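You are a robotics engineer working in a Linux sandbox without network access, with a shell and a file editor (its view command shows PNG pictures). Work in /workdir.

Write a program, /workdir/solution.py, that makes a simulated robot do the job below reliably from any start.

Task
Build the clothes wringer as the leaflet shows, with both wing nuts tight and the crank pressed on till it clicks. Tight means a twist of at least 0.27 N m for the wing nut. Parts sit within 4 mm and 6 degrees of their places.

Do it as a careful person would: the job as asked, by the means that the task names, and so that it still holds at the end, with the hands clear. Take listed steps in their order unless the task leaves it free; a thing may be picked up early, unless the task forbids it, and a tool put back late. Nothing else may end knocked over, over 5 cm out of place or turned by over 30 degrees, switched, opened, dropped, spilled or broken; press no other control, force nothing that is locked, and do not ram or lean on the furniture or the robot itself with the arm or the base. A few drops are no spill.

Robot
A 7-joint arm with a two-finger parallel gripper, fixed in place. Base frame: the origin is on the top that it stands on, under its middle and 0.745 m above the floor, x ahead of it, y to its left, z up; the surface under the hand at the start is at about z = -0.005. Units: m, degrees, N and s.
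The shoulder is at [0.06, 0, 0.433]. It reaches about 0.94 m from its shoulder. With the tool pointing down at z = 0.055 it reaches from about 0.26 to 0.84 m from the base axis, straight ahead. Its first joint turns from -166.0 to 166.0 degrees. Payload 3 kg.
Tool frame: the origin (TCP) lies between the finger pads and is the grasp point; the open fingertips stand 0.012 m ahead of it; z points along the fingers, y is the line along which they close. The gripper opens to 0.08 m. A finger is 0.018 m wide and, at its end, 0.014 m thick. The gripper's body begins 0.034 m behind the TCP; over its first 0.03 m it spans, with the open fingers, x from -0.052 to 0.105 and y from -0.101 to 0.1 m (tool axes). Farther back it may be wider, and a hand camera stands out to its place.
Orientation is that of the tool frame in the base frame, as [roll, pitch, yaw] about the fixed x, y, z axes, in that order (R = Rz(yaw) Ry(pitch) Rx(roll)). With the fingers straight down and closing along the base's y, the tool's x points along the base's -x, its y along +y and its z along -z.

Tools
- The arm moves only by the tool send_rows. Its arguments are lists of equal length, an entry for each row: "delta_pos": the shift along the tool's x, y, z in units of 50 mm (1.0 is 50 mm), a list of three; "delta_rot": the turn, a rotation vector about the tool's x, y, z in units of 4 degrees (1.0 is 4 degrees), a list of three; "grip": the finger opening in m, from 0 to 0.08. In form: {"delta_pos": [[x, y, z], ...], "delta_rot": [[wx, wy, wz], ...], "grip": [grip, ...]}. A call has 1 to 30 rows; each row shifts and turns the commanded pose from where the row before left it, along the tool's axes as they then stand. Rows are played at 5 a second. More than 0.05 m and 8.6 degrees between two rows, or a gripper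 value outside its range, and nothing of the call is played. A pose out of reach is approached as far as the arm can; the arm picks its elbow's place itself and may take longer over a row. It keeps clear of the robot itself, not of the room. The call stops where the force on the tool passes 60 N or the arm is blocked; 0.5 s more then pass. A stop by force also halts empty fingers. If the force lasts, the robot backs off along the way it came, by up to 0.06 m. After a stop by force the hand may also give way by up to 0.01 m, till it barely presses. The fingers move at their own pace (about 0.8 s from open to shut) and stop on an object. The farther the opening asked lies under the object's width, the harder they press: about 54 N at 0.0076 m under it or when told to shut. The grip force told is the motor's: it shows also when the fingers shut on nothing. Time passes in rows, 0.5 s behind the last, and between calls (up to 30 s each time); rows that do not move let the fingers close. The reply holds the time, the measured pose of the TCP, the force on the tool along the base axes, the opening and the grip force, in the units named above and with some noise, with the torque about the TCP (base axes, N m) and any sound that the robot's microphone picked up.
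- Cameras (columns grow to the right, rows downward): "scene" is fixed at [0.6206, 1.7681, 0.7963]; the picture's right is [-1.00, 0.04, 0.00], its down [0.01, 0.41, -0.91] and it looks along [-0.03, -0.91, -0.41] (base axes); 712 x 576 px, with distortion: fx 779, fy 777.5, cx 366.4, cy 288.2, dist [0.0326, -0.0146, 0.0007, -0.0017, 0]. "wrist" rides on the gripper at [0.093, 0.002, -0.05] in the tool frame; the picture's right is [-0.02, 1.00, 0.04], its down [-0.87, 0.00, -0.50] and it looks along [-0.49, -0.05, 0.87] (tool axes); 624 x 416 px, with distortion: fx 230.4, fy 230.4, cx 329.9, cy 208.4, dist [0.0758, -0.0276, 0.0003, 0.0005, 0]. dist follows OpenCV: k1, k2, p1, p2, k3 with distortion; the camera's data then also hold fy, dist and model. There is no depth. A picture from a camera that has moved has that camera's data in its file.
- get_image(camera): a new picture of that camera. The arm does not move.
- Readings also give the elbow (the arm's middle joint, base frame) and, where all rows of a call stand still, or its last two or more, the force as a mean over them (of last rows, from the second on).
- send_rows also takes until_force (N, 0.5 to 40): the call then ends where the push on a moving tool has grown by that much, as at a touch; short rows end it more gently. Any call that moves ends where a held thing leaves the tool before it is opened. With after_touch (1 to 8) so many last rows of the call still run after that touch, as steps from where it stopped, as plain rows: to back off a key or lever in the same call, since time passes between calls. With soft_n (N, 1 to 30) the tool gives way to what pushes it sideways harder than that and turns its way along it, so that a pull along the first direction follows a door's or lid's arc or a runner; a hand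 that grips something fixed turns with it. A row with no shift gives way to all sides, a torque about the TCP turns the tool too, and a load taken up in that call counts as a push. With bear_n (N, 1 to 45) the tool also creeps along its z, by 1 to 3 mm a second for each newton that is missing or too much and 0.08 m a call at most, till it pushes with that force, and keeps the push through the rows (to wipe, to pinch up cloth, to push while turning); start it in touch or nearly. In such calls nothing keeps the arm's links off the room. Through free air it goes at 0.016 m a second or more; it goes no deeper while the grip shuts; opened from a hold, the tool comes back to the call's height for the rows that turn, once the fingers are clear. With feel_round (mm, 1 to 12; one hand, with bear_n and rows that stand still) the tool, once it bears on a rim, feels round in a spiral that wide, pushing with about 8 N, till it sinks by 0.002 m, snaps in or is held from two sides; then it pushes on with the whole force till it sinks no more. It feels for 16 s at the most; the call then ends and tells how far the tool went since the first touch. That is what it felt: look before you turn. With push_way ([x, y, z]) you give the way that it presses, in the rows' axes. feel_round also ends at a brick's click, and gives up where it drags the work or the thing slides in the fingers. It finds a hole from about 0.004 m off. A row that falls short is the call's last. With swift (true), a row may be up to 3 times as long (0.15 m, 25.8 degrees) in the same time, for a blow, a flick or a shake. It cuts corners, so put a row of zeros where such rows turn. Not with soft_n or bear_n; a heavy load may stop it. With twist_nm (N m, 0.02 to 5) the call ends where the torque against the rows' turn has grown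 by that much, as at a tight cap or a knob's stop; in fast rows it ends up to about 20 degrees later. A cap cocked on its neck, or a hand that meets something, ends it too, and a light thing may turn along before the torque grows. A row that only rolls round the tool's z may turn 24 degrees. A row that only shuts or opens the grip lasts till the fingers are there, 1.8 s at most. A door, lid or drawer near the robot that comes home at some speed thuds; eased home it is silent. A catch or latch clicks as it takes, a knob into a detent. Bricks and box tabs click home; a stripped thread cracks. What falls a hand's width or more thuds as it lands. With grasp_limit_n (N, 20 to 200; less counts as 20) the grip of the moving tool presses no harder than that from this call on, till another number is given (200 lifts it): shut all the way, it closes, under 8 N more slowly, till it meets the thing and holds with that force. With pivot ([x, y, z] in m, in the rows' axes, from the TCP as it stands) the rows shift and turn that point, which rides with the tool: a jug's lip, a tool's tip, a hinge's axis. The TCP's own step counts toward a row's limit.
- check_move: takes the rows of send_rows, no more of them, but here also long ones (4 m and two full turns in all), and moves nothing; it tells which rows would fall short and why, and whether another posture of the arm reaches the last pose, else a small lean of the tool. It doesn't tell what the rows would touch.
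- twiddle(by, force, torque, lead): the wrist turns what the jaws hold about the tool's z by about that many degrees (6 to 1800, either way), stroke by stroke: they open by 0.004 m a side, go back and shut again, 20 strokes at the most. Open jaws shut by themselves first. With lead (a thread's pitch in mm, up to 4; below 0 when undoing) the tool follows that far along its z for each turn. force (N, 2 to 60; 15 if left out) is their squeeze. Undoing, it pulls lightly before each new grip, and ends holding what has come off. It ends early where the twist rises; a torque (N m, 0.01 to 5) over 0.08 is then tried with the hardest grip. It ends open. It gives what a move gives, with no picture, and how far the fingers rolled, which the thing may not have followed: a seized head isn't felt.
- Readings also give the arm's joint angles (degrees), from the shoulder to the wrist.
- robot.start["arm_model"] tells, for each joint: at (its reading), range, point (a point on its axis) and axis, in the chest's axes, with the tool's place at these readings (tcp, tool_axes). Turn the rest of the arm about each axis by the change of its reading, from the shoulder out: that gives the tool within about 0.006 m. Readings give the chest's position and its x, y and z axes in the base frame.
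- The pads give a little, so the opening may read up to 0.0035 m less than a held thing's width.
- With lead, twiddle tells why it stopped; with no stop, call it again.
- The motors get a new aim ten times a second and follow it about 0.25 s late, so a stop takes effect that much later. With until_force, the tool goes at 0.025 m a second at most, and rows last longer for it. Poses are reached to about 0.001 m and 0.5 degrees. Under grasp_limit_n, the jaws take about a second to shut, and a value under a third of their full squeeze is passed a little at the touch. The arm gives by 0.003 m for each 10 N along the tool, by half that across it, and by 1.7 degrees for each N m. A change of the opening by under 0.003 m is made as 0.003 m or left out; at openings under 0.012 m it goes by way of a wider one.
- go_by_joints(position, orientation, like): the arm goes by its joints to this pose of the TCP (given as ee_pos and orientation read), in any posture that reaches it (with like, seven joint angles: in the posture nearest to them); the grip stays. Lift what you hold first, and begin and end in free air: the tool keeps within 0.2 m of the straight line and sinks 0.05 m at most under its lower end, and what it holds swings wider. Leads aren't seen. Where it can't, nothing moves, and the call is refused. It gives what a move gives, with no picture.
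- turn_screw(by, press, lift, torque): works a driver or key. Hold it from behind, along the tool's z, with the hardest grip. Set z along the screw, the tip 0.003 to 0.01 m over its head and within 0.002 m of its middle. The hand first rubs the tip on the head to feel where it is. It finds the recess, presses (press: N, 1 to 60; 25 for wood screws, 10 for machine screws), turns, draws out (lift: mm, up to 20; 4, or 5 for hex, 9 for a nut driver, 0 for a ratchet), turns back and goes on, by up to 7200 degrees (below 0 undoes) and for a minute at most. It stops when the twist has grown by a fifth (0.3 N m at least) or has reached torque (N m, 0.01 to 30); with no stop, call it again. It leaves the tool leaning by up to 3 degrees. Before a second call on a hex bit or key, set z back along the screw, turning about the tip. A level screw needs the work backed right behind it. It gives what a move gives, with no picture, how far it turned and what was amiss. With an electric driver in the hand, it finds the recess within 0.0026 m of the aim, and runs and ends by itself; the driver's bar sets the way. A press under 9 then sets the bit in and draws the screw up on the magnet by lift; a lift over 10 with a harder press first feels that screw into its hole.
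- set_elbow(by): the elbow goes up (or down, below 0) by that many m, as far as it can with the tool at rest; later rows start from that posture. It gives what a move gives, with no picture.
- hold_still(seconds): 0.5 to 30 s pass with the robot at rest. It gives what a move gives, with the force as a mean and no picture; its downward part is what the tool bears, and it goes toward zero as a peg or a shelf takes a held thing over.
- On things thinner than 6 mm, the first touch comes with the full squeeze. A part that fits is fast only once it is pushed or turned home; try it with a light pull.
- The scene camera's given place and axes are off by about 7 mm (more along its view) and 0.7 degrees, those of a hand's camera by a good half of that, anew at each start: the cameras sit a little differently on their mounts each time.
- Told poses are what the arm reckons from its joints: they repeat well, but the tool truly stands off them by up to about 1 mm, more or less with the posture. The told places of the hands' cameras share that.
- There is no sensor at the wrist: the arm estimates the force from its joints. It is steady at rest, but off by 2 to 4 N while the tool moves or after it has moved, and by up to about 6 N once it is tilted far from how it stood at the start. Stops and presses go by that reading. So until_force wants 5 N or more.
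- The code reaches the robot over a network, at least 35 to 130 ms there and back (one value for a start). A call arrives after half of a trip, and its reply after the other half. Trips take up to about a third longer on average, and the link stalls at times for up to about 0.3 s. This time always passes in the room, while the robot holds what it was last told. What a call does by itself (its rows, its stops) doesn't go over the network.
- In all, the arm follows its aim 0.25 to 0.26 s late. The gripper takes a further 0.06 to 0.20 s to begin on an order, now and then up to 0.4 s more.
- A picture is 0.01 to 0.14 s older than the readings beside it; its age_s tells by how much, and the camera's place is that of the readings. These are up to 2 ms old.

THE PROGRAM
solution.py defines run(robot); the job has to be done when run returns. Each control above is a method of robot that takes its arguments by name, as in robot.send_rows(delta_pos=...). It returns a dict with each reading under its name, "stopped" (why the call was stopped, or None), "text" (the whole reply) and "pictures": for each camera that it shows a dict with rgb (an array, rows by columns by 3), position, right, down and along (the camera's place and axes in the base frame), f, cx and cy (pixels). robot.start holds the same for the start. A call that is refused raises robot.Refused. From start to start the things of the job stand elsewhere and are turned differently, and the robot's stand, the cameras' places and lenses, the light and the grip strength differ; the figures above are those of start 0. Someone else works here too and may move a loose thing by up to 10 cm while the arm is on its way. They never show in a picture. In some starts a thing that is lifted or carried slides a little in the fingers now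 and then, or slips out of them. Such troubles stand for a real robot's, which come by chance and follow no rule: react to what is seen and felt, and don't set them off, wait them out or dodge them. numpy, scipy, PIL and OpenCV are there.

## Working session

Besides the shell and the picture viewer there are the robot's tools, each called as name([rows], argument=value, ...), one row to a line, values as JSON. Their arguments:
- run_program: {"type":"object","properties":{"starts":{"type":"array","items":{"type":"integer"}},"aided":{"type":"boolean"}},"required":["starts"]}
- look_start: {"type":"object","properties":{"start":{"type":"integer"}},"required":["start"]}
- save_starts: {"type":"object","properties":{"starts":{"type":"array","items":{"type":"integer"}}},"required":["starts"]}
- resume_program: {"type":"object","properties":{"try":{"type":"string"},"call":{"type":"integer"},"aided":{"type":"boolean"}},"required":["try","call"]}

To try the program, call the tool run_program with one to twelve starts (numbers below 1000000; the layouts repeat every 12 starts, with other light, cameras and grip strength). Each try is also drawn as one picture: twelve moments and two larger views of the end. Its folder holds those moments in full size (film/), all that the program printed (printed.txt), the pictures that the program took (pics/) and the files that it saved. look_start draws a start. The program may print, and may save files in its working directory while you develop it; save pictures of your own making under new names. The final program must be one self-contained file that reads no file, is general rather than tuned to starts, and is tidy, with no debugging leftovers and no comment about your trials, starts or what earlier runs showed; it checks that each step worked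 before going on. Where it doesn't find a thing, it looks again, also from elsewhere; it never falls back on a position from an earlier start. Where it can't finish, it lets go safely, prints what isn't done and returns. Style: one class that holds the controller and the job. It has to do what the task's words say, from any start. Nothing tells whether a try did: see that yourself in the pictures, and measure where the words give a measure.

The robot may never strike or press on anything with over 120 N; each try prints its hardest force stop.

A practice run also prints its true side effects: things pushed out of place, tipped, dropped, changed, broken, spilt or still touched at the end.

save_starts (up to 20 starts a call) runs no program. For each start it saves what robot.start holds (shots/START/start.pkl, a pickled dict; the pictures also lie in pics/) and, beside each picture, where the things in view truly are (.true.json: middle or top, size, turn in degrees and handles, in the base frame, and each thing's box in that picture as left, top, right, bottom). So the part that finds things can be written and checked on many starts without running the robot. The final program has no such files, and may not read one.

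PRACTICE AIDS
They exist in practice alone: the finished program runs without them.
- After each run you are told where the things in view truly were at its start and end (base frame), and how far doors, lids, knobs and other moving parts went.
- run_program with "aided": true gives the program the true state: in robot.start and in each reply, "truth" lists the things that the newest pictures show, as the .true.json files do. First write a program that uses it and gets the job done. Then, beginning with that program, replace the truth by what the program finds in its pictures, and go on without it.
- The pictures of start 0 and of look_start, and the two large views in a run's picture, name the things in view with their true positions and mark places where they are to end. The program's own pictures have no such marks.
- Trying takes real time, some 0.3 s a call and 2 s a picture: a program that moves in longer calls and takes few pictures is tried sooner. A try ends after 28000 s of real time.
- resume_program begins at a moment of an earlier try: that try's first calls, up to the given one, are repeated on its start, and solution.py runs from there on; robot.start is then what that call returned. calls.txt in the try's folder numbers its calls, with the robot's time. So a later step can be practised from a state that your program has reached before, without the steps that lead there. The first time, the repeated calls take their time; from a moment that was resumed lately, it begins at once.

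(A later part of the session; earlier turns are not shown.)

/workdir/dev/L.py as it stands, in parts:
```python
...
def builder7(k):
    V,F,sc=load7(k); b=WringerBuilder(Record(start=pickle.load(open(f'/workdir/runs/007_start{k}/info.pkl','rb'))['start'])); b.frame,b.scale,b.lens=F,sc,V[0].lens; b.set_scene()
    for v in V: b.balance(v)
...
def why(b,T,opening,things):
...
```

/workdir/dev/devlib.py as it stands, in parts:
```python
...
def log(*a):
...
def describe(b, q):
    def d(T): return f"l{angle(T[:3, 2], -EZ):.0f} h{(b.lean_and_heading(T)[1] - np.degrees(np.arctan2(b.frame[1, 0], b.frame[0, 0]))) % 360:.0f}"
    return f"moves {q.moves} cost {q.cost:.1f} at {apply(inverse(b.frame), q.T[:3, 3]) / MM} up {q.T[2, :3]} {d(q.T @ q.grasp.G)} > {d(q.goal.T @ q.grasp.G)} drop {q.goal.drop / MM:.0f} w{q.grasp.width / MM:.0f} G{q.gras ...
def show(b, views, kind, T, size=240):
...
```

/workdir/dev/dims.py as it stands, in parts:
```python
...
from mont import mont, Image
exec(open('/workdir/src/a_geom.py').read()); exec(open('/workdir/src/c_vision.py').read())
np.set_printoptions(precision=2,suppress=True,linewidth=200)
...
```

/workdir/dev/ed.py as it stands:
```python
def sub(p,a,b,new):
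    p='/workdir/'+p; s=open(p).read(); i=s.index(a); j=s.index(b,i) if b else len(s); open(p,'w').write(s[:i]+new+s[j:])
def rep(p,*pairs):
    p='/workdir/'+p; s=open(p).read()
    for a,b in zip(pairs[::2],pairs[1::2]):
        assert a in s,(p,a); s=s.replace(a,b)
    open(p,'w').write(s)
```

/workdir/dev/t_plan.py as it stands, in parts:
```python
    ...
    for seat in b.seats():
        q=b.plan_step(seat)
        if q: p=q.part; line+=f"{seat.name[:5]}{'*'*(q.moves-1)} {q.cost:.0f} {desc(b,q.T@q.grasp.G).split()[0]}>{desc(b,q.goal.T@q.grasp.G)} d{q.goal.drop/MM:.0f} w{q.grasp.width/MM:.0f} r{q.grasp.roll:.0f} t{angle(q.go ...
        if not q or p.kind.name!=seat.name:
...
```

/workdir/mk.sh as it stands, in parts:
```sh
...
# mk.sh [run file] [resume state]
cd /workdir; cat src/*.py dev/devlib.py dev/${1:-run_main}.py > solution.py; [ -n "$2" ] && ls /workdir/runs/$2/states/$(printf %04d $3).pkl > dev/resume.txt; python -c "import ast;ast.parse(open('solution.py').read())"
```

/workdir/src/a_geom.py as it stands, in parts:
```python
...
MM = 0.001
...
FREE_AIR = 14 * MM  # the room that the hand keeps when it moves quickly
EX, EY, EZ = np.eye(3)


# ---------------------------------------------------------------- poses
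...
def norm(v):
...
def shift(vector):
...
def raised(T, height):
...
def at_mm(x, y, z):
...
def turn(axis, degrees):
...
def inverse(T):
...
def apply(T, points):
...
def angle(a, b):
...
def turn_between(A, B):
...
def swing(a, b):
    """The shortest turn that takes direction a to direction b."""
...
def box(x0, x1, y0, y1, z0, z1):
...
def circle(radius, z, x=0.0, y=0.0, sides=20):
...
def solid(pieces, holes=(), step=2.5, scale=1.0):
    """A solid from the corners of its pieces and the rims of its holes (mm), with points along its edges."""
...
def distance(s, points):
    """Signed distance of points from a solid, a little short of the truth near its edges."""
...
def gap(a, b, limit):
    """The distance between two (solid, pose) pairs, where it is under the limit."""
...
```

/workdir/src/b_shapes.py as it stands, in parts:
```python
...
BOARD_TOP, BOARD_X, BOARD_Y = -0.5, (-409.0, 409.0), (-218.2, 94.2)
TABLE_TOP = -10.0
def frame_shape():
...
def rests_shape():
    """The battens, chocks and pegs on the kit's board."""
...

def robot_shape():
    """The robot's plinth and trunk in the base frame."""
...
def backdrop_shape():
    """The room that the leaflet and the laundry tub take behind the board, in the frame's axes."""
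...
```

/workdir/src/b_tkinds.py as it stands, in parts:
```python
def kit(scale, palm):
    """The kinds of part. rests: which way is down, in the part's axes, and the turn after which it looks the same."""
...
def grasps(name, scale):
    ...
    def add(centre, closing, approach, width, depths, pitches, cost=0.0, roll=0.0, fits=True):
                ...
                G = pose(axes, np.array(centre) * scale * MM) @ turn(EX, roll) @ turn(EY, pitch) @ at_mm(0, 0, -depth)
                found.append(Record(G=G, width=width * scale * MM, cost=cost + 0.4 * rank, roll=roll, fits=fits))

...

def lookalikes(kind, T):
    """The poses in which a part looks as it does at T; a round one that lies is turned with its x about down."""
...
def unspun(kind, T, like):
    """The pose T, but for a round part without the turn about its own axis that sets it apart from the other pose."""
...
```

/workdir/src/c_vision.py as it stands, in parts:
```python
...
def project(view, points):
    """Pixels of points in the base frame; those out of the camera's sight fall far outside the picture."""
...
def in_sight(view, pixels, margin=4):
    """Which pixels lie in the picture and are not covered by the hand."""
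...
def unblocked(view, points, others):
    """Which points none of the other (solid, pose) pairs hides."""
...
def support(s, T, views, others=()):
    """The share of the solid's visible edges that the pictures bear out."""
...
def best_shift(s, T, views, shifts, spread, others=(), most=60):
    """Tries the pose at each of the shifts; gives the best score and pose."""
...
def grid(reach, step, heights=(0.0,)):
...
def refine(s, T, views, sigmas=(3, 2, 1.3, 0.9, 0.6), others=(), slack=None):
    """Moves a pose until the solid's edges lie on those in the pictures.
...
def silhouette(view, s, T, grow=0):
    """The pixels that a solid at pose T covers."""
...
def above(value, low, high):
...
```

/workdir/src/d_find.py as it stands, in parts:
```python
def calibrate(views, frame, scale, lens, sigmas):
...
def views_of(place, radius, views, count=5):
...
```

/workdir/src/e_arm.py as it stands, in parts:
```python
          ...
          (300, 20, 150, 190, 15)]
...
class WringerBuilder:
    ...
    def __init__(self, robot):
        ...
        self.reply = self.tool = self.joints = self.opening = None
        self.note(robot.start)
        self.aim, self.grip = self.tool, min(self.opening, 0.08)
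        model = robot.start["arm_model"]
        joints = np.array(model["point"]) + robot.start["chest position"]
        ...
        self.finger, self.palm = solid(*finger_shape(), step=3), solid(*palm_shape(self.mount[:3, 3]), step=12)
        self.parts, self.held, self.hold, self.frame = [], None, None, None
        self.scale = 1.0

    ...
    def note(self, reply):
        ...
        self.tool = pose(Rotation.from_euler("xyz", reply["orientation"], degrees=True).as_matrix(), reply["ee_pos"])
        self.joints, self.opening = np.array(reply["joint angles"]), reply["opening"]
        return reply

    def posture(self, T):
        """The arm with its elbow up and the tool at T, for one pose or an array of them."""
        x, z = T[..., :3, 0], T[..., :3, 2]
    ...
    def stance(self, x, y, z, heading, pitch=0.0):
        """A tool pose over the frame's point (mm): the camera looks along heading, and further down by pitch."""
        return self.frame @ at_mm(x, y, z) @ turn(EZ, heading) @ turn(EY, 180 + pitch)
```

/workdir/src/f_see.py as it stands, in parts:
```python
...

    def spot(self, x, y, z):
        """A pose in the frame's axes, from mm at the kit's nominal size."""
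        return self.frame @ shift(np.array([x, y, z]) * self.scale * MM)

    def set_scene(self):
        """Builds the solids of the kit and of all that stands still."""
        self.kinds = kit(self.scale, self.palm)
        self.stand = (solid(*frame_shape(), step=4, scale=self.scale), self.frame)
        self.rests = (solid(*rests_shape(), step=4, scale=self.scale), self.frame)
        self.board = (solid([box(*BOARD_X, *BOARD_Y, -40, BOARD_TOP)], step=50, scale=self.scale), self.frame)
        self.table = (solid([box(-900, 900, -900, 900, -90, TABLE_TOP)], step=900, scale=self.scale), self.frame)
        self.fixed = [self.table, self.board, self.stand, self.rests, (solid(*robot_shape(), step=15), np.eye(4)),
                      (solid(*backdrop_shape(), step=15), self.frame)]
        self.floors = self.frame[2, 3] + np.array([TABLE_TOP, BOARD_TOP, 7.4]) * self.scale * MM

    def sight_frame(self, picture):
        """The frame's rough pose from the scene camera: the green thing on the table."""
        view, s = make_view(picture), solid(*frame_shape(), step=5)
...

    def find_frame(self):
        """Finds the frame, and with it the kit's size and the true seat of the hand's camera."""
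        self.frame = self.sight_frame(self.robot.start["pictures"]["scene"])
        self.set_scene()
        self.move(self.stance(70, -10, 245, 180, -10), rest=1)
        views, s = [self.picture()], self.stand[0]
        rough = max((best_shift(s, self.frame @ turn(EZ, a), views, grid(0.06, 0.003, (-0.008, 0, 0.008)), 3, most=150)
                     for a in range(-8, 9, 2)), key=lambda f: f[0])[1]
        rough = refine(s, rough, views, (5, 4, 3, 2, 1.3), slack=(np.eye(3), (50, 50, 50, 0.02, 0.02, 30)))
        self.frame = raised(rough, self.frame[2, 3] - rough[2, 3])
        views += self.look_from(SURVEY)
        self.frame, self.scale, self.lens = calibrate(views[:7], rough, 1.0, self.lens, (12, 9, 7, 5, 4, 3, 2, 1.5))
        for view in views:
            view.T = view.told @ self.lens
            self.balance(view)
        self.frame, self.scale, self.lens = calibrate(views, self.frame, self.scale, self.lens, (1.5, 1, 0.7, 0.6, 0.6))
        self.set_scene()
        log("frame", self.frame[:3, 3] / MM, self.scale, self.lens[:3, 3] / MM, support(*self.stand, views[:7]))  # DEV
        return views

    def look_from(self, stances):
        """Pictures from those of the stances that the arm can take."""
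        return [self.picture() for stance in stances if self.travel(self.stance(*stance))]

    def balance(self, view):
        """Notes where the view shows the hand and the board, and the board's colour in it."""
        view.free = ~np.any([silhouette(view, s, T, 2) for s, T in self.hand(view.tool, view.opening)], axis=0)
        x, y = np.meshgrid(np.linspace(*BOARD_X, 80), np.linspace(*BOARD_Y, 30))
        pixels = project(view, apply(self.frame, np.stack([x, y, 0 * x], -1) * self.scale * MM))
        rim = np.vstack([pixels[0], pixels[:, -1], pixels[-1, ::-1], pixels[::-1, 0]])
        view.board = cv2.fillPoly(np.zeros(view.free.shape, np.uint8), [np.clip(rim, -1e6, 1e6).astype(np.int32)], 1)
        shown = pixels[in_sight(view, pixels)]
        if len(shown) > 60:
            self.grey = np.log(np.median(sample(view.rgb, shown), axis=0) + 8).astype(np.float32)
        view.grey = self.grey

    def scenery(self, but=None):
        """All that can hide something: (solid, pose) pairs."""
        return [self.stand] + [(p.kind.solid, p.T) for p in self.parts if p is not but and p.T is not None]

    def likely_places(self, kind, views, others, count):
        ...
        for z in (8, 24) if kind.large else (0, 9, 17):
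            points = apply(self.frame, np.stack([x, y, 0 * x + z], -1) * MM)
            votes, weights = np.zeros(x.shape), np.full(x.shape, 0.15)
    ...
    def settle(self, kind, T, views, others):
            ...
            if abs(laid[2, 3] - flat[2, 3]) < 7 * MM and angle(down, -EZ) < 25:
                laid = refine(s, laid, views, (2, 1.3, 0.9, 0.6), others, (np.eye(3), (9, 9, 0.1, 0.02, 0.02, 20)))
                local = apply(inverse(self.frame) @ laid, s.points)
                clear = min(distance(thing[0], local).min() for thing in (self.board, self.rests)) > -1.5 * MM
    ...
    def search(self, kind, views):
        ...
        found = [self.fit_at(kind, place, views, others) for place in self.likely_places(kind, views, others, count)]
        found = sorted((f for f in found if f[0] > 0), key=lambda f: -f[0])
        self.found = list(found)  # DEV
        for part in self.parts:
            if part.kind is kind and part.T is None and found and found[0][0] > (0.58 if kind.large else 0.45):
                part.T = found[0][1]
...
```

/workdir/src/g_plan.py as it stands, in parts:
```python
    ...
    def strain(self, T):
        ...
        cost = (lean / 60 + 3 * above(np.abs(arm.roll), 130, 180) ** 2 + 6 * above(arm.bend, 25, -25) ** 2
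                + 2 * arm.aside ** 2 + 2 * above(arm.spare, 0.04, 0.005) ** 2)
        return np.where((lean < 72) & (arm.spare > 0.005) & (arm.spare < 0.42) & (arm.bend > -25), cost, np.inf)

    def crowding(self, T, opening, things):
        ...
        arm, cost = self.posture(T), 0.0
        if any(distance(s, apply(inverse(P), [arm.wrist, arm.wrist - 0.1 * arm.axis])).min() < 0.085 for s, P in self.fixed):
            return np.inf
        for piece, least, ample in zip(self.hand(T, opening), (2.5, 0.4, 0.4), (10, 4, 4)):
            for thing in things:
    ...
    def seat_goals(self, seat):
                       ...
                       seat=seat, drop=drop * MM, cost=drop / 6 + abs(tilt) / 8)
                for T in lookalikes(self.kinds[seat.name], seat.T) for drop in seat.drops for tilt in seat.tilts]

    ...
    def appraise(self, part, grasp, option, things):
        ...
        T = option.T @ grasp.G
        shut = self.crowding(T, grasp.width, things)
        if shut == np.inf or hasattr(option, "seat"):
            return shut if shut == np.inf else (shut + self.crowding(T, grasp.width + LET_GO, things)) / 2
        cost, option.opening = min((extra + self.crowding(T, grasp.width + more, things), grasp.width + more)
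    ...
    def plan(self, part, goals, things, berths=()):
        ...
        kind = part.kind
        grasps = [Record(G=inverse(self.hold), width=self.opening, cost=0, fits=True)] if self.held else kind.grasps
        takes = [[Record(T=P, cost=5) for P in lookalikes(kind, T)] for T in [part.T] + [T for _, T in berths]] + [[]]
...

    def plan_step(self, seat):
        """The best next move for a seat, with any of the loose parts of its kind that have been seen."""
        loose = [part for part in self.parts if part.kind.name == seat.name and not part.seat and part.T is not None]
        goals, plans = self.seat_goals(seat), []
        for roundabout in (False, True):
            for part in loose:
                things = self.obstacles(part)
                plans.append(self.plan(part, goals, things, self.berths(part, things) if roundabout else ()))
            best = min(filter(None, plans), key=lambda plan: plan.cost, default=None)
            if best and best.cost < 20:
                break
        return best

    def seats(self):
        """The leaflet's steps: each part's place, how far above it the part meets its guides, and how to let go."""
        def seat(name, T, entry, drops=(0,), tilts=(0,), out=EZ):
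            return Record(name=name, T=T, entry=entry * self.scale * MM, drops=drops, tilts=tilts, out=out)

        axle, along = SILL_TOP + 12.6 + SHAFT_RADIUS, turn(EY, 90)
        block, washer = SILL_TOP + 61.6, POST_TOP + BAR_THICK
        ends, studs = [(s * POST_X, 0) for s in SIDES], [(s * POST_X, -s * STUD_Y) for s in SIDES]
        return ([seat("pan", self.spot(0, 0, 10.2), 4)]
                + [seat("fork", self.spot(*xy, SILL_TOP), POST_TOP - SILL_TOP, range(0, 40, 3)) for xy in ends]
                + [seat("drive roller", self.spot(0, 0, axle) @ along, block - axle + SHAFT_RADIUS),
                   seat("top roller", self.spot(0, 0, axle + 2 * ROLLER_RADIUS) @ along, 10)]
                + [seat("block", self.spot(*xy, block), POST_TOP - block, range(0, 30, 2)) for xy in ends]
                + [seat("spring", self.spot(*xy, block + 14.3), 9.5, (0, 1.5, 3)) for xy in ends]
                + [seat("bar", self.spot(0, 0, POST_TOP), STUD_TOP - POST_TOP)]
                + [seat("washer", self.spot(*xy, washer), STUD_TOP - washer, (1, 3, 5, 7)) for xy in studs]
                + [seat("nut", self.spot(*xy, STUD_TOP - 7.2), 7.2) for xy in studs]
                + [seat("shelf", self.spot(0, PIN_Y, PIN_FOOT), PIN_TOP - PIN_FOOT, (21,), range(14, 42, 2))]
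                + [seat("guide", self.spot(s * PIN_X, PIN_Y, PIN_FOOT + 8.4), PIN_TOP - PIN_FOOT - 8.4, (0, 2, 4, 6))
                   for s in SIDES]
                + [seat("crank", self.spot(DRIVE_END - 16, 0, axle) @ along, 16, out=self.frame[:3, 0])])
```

```bash
cd /workdir/dev && python - <<'E'
from ed import *
rep('src/a_geom.py','EX, EY, EZ = np.eye(3)\n','''EX, EY, EZ = np.eye(3)
LEVEL = (np.eye(3), (20, 20, 0.1, 0.02, 0.02, 20))  # the freedom of a thing that slides on a level top
''')
rep('src/b_shapes.py','def robot_shape():','''def wrist_shape():
    """The wrist joint and the end of the forearm, which runs along z."""
    return [np.vstack([circle(radius, z, sides=8) for radius, z in ((66, -130), (66, 28), (34, 64))])], []


def robot_shape():''')
rep('src/b_tkinds.py','''                found.append(Record(G=G, width=width * scale * MM, cost=cost + 0.4 * rank, roll=roll, fits=fits))''',
'''                found.append(Record(G=G, width=width * scale * MM, cost=cost + 0.4 * rank, fits=fits, firm=True))''',
'def lookalikes(kind, T):','''def pinches(s, T):
    """Ways to pinch a part from above however it lies, deepest first. It may turn between the pads."""
    points, found = apply(T, s.points), []
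    for heading in range(0, 360, 15):
        for aside in (0, 5, -5):
            over = shift(points.mean(0)) @ turn(EZ, heading) @ turn(EY, 180) @ at_mm(aside, 0, 0)
            x, y, _ = apply(inverse(over), points).T
            low, high = (end(y[np.abs(x) < 10 * MM]) for end in (np.min, np.max))
            found += [Record(G=inverse(T) @ over @ shift(EY * (low + high) / 2) @ turn(EY, pitch) @ at_mm(0, 0, -depth),
                             width=high - low, cost=(depth / 7) ** 3 + abs(aside) / 5, fits=False, firm=False)
                      for pitch in (0, 20, -20) for depth in (5, 7.5, 10, 12.5) if high - low < 0.066]
    return sorted(found, key=lambda grasp: grasp.cost)


def lookalikes(kind, T):''')
rep('src/e_arm.py','''        self.parts, self.held, self.hold, self.frame = [], None, None, None
''','''        self.wrist = solid(*wrist_shape(), step=20)
        self.parts, self.steps, self.shunned, self.mirages = [], [], [], []
        self.held = self.hold = self.width = self.frame = self.site = None
        self.heard = ""
''','''reply["opening"]
        return reply''','''reply["opening"]
        self.heard += "".join(line for line in reply["text"].splitlines() if line.startswith("heard"))
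        if self.held and (self.opening < self.width / 2 or "left the tool" in (reply["stopped"] or "")):
            log("DROPPED", self.held.kind.name, self.opening, self.width)  # DEV
            self.held.T, self.held.near, self.held = None, self.tool[:3, 3], None''',
'''        self.note(robot.start)
        self.aim, self.grip = self.tool, min(self.opening, 0.08)
''','''        self.parts, self.steps, self.shunned, self.mirages = [], [], [], []
        self.held = self.hold = self.width = self.frame = self.site = None
        self.heard = ""
        self.note(robot.start)
        self.aim, self.grip = self.tool, min(self.opening, 0.08)
''','''step=20)
        self.parts, self.steps, self.shunned, self.mirages = [], [], [], []
        self.held = self.hold = self.width = self.frame = self.site = None
        self.heard = ""
''','''step=20)
''','return self.frame @ at_mm(x, y, z) @ turn(EZ, heading)','return self.site @ at_mm(x, y, z) @ turn(EZ, heading)',"over the frame's point","over the board's point")
sub('src/f_see.py','    def spot(','    def sight_frame','''    def spot(self, x, y, z):
        """A pose in the axes that the frame had at first, from mm at the kit's nominal size."""
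        return self.site @ shift(np.array([x, y, z]) * self.scale * MM)

    def set_scene(self, frame):
        """Builds the solids of the kit and of all that stands round the frame."""
        self.frame = self.site = frame
        self.kinds = kit(self.scale, self.palm)
        self.stand = (solid(*frame_shape(), step=4, scale=self.scale), frame)
        self.rests = (solid(*rests_shape(), step=4, scale=self.scale), frame)
        self.board = (solid([box(*BOARD_X, *BOARD_Y, -40, BOARD_TOP)], step=50, scale=self.scale), frame)
        self.table = (solid([box(-900, 900, -900, 900, -90, TABLE_TOP)], step=900, scale=self.scale), frame)
        self.fixed = [self.table, self.board, self.stand, self.rests, (solid(*robot_shape(), step=15), np.eye(4)),
                      (solid(*backdrop_shape(), step=15), frame)]
        self.floors = frame[2, 3] + np.array([TABLE_TOP, BOARD_TOP, 7.4]) * self.scale * MM

''')
sub('src/f_see.py','    def find_frame(','    def look_from','''    def find_frame(self):
        """Finds the frame, and with it the kit's size and the true seat of the hand's camera; gives the views taken."""
        frame = self.sight_frame(self.robot.get_image(camera="scene")["pictures"]["scene"])
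        if frame is None:
            return None
        self.set_scene(frame)
        self.move(self.stance(70, -10, 245, 180, -10), rest=1)
        views, s = [self.picture()], self.stand[0]
        rough = max((best_shift(s, frame @ turn(EZ, a), views, grid(0.06, 0.003, (-0.008, 0, 0.008)), 3, most=150)
                     for a in range(-8, 9, 2)), key=lambda f: f[0])[1]
        rough = refine(s, rough, views, (5, 4, 3, 2, 1.3), slack=(np.eye(3), (50, 50, 50, 0.02, 0.02, 30)))
        self.set_scene(raised(rough, frame[2, 3] - rough[2, 3]))
        views += self.look_from(SURVEY)
        frame, self.scale, self.lens = calibrate(views[:7], rough, 1.0, np.eye(4), (12, 9, 7, 5, 4, 3, 2, 1.5))
        frame, self.scale, self.lens = calibrate(views, frame, self.scale, self.lens, (1.5, 1, 0.7, 0.6, 0.6))
        self.set_scene(frame)
        for view in views:
            self.balance(view)
        log("frame", self.frame[:3, 3] / MM, self.scale, self.lens[:3, 3] / MM, support(*self.stand, views[:7]))  # DEV
        return views if support(*self.stand, views[:7]) > 0.25 else None

    def follow_frame(self, views):
        """Notes where the frame now stands, with all that is fitted to it, if it has been pushed."""
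        s, others = self.stand[0], self.scenery()[1:]
        starts = (self.frame, best_shift(s, self.frame, views, grid(0.012, 0.002), 1, others, 150)[1])
        fits = [refine(s, T, views, (4, 3, 2, 1.3, 0.9, 0.6), others, LEVEL) for T in starts]
        score, T = max(((support(s, T, views, others), T) for T in fits), key=lambda f: f[0])
        change = T @ inverse(self.frame)
        moved = norm(apply(change, self.tool[:3, 3]) - self.tool[:3, 3])
        log("follow", round(support(*self.stand, views, others), 2), round(score, 2), (apply(change, self.tool[:3, 3]) - self.tool[:3, 3]) @ self.frame[:3, :3] / MM, round(turn_between(T, self.frame), 2))  # DEV
        if moved > MM and score > max(0.3, 1.25 * support(*self.stand, views, others)):
            log("FRAME MOVED")  # DEV
            for thing in self.steps + [part for part in self.parts if part.seat]:
                thing.T = change @ thing.T
            self.frame = T
            self.fixed[2] = self.stand = (s, T)

''')
rep('src/f_see.py','''        view.free = ~np.any([silhouette(view, s, T, 2) for s, T in self.hand(view.tool, view.opening)], axis=0)
''','''        view.free = ~np.any([silhouette(view, s, T, 2) for s, T in self.hand(view.tool, view.opening)], axis=0)
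''','pixels = project(view, apply(self.frame, np.stack([x, y, 0 * x], -1)','pixels = project(view, apply(self.site, np.stack([x, y, 0 * x], -1)',
'points = apply(self.frame, np.stack([x, y, 0 * x + z], -1) * MM)','points = apply(self.site, np.stack([x, y, 0 * x + z], -1) * MM)',
'(np.eye(3), (9, 9, 0.1, 0.02, 0.02, 20))','LEVEL','local = apply(inverse(self.frame) @ laid, s.points)','local = apply(inverse(self.site) @ laid, s.points)',
'''        found = sorted((f for f in found if f[0] > 0), key=lambda f: -f[0])
''','''        found = sorted((f for f in found if f[0] > 0), key=lambda f: -f[0])
        found = [f for f in found if f[0] > 0.7 or all(norm(apply(f[1], kind.solid.middle) - place) > 8 * MM
                                                       for name, place in self.mirages if name == kind.name)]
''')
open('/workdir/src/f_see.py','a').write('''
    def look_round(self, place, height, count=4):
        """Pictures of a place from several sides, from that height over it or from as much higher as there is room."""
        x, y, z = apply(inverse(self.site), place) / MM
        stances = [next((T for up in range(0, 200, 25) if self.strain(T := self.stance(x, y, z + height + up, heading)) < 8
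                         and self.room(T) >= FREE_AIR), None) for heading in (190, 270, 350, 90, 230, 310)]
        now = self.lean_and_heading(self.aim)[1]
        stances = sorted([T for T in stances if T is not None][:count], key=lambda T: self.lean_and_heading(T)[1])
        if stances and now > np.mean([self.lean_and_heading(T)[1] for T in stances]):
            stances.reverse()
        return [self.picture() for T in stances if self.travel(T)]

    def lose(self, part):
        """Notes that a part is not where it was thought to be."""
        log("LOST", part.kind.name)  # DEV
        part.near = apply(part.T, part.kind.solid.middle)
        part.T = part.seat = None
        self.mirages.append((part.kind.name, part.near))

    def review(self, views, but=None):
        """Checks the loose parts that the pictures should show plainly."""
        for part in self.parts:
            if part is not but and not part.seat and part.T is not None:
                s, others = part.kind.solid, self.scenery(part)
                middle = apply(part.T, s.middle)
                plain = [view for view in views_of(middle, s.radius, views, 3) if norm(view.T[:3, 3] - middle) < 0.2 + 3 * s.radius
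                         and (in_sight(view, project(view, points := apply(part.T, s.points[::3])))
                              & unblocked(view, points, others + [self.board])).mean() > 0.7]
                if plain:  # DEV
                    log("  review", part.kind.name, len(plain), round(self.merit(part.kind, part.T, plain, others), 2), self.terms)  # DEV
                if plain and self.merit(part.kind, part.T, plain, others) < 0.25 and self.refit(part, part.T, plain)[0] < 0.35:
                    self.lose(part)

    def refit(self, part, T, views):
        """The merit and pose of a part that should lie within a few millimetres of T."""
        others = self.scenery(part) + [self.board]
        found = refine(part.kind.solid, T, views, (4, 3, 2, 1.3, 0.9, 0.6), others, (np.eye(3), (3, 3, 2, 4, 4, 6)))
        found = unspun(part.kind, self.settle(part.kind, found, views, others), T)
        return self.merit(part.kind, found, views, others[:-1]), found

    def hunt(self, kind=None):
        """Looks for lost parts round where they last were; for one of the given kind, also all over the table."""
        def seek(views):
            self.review(views)
            for other in self.kinds.values():
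                if any(p.kind is other and p.T is None for p in self.parts):
                    self.search(other, views)
                    log("SEEK", other.name, len(views), [(round(f[0], 2), apply(inverse(self.site), f[1][:3, 3]) / MM) for f in self.found[:3]])  # DEV

        for part in self.parts:
            if part.T is None and part.near is not None:
                self.grip = 0.08
                place, part.near = np.r_[part.near[:2], self.floors[1]], None
                seek(self.look_round(place, 200 if part.kind.large else 125))
        if kind and not self.loose(kind):
            self.grip, self.rounds = 0.08, self.rounds + 1
            aside = 35 * turn(EZ, 130 * self.rounds)[:2, 0]
            seek(self.look_from([(x + aside[0], y + aside[1], *rest) for x, y, *rest in SURVEY]))

    def loose(self, kind):
        """The parts of a kind that have been seen and are not fitted yet."""
        return [part for part in self.parts if part.kind is kind and not part.seat and part.T is not None]
''')
rep('src/e_arm.py','self.heard = ""\n','self.heard, self.rounds = "", 0\n')
rep('src/f_see.py','''[(p.kind.solid, p.T) for p in self.parts if p is not but and p.T is not None]''','''[(p.kind.solid, self.tool @ self.hold if p is self.held else p.T)
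                               for p in self.parts if p is not but and p.T is not None]''')
rep('src/g_plan.py','''        if any(distance(s, apply(inverse(P), [arm.wrist, arm.wrist - 0.1 * arm.axis])).min() < 0.085 for s, P in self.fixed):
            return np.inf
''','''        wrist = (self.wrist, shift(arm.wrist) @ swing(EZ, arm.axis))
        if any(gap(wrist, thing, FREE_AIR) < FREE_AIR for thing in things):
            return np.inf
''','''2 * above(arm.spare, 0.04, 0.005) ** 2)''','''2 * above(arm.spare, 0.04, 0.005) ** 2 + 3 * above(arm.spare, 0.4, 0.47))''','(arm.spare < 0.42)','(arm.spare < 0.47)',
'''        shut = self.crowding(T, grasp.width, things)
''','''        shut = self.crowding(T, grasp.width, things)
        shut += 5 * sum(norm((T - P)[:3, 3]) < 8 * MM and turn_between(T, P) < 12 for P in self.shunned)
''','cost=0, fits=True)] if self.held','cost=0, fits=True, firm=True)] if self.held')
sub('src/g_plan.py','    def plan_step(','    def seats','''    def plan_step(self, seat):
        """The best next move for a seat, with any of the loose parts of its kind that have been seen."""
        goals, plans = self.seat_goals(seat), []
        for roundabout in (False, True):
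            for part in self.loose(seat.kind):
                things = self.obstacles(part)
                plans.append(self.plan(part, goals, things, self.berths(part, things) if roundabout else ()))
            best = min(filter(None, plans), key=lambda plan: plan.cost, default=None)
            if best and best.cost < 20:
                break
        return best

    def plan_aside(self, part):
        """The best move that brings a part to a free place."""
        things = self.obstacles(part)
        goals = [goal for cost, T in self.berths(part, things) for goal in self.berth_goals(part.kind, T, cost)]
        if part is self.held and part.kind.large:
            goals.append(Record(T=part.T, rest=part.T, seat=None, drop=0.0, cost=0.0))
        return self.plan(part, goals, things) if goals else None

    def plan_pinch(self, part):
        """A move that gets a small part out of a spot where none of its grasps has room."""
        s, things, best = part.kind.solid, self.obstacles(part), None
        places = np.unique([apply(T, s.middle)[:2].round(4) for _, T in self.berths(part, things)], axis=0)
        lowest = np.r_[apply(part.T, s.middle)[:2], apply(part.T, s.corners)[:, 2].min()]
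        rests = [shift(np.r_[place, self.floors[1]]) @ turn(EZ, a) @ shift(-lowest) @ part.T
                 for place in places for a in range(0, 360, 45)]
        for grasp in pinches(s, part.T):
            take, cost = Record(T=part.T), grasp.cost + self.strain(part.T @ grasp.G)
            bound = best.cost if best else np.inf
            if cost < bound and (cost := cost + self.appraise(part, grasp, take, things)) < bound:
                goals = (Record(T=T, rest=T, seat=None, drop=0.0) for T in sorted(rests, key=lambda T: self.strain(T @ grasp.G)))
                goal = next((goal for goal in goals if self.appraise(part, grasp, goal, things) < 3), None)
                if goal:
                    best = Record(part=part, cost=cost, grasp=grasp, T=part.T, opening=take.opening, goal=goal, moves=1)
        return best

    def plan_clearing(self, part):
        """A move that takes away a loose neighbour of a part, the nearest that can be taken."""
        near = [(gap((part.kind.solid, part.T), (other.kind.solid, other.T), 0.05), k) for k, other in enumerate(self.parts)
                if other is not part and not other.seat and other.T is not None]
        return next(filter(None, (self.plan_aside(self.parts[k]) for room, k in sorted(near) if room < 0.05)), None)

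    def plan_next(self, seat):
        """The next move toward filling a seat, or None."""
        loose = self.loose(seat.kind)
        return (self.plan_step(seat) or next(filter(None, (self.plan_pinch(p) for p in loose if not p.kind.large)), None)
                or next(filter(None, map(self.plan_clearing, loose)), None))

''')
rep('src/g_plan.py','''        def seat(name, T, entry, drops=(0,), tilts=(0,), out=EZ):
            return Record(name=name, T=T, entry=entry * self.scale * MM, drops=drops, tilts=tilts, out=out)''',
'''        def seat(name, T, entry, drops=(0,), tilts=(0,)):
            return Record(kind=self.kinds[name], T=T, entry=entry * self.scale * MM, drops=drops, tilts=tilts, done=False)''',
'DRIVE_END - 16, 0, axle) @ along, 16, out=self.frame[:3, 0])])','DRIVE_END - 17, 0, axle) @ along, 19)])','lookalikes(self.kinds[seat.name], seat.T)','lookalikes(seat.kind, seat.T)')
rep('dev/L.py','b.frame,b.scale,b.lens=F,sc,V[0].lens; b.set_scene()','b.scale,b.lens=sc,V[0].lens; b.set_scene(F); b.steps=b.seats()')
rep('dev/t_plan.py','q=b.plan_step(seat)','seat.name=seat.kind.name; q=b.plan_next(seat)',' r{q.grasp.roll:.0f}',"{'' if q.grasp.firm else ' PINCH'}",'q.cost>13.5','q.cost>13.5 or not q.goal.seat')
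rep('dev/devlib.py',' r{q.grasp.roll}'," {'' if q.grasp.firm else 'PINCH'}")
E
cd /workdir; time bash dev/par.sh dev/t_plan.py 2>&1 | cut -c1-420
```

```text
0 17 block* 20 l13>l29 h265 w40 t9| nut 14 l22>l68 h72 w37| nut* 24 l0>l0 h187 w15 t90| crank** 31 l20>l20 h205 w17 t90| 
1 14 guide 15 l30>l60 h105 w20| crank 2 l20>l20 h259 w23 PINCH t90| 
3 13 fork 16 l8>l8 h270 d12 w24| crank 2 l20>l20 h253 w38 PINCH t90| 
4 18 nut* 25 l0>l0 h287 w38 t90| crank* 15 l0>l12 h5 w17 t12| 
5 17 nut* 20 l0>l0 h22 w37 t90| crank* 20 l45>l46 h87 w16 t12| 
6 17 block 14 l8>l8 h270 d10 w24| nut 14 l22>l68 h288 w38| nut 2 l20>l20 h273 w32 PINCH t112| crank 1 l0>l0 h258 w57 PINCH t90| 
7 13 fork 14 l24>l24 h270 d36 w23| fork** 35 l20>l20 h129 w38 t90| nut* 20 l0>l0 h69 w37 t90| crank** 31 l9>l0 h249 w16 t90| 
8 12 WASHER?| nut 4 l20>l20 h95 w36 PINCH t90| crank* 16 l16>l20 h288 w16 t12| 
9 16 nut* 23 l0>l0 h351 w16 t90| crank* 15 l0>l12 h2 w17 t12| 
10 20 nut* 23 l0>l0 h6 w15 t90| nut 4 l20>l20 h92 w31 PINCH t90| crank 3 l20>l20 h62 w55 PINCH t90| 
11 15 block 1 l20>l20 h275 w47 PINCH t23| bar 15 l23>l31 h4 w18| nut 17 l38>l52 h72 w36| crank** 29 l7>l15 h95 w16 t90| 
real	1m38.984s
user	2m57.220s
sys	0m0.191s
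```

```bash
cd /workdir && cat > dev/t.py <<'E'
from L import *
for k in (1,3,6,10):
    b,V=builder7(k)
    b.parts=[Record(kind=b.kinds[n],T=T,seat=None) for n,T in pickle.load(open(f'dev/fit1_{k}.pkl','rb'))[1]]
    for seat in b.steps[:17]:
        p=b.loose(seat.kind)[0]; p.seat=seat; p.T=seat.T if seat.kind.name!='nut' else raised(seat.T,-.0063)
    p=b.loose(b.kinds['crank'])[0]; th=b.obstacles(p)
    for g in p.kind.grasps:
        T=p.T@g.G
        if why(b,T,g.width+.006,th)=='OK':
            a=b.posture(T); w=(b.wrist,shift(a.wrist)@swing(EZ,a.axis))
            print(k,round(g.width/MM),round(angle(T[:3,2],-EZ)),round(float(b.strain(T)),1),round(b.appraise(p,g,Record(T=p.T),th),1),'wrist',apply(inverse(b.frame),a.wrist)/MM,round(min(gap(w,t,.05) for t in th)/MM))
    q=b.plan_aside(p); print(q and q.cost)
print(b.wrist_back,b.wrist_aside)
E
python dev/t.py
```

```text
1 16 20 1.2 0.1 wrist [199.85 -52.   218.35] 23
1 16 20 0.7 0.1 wrist [199.85 -52.   218.35] 23
10.822600167608215
3 19 0 1.6 inf wrist [142.42 -15.61 220.45] -20
None
6 19 0 0.3 0.1 wrist [398.53 -66.79 220.32] 50
6 19 0 0.3 0.1 wrist [398.53 -66.79 220.32] 50
None
10 19 0 2.4 1.5 wrist [178.17  13.66 220.02] 15
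14.451547920116226
0.20692574 0.08799452770935756
```

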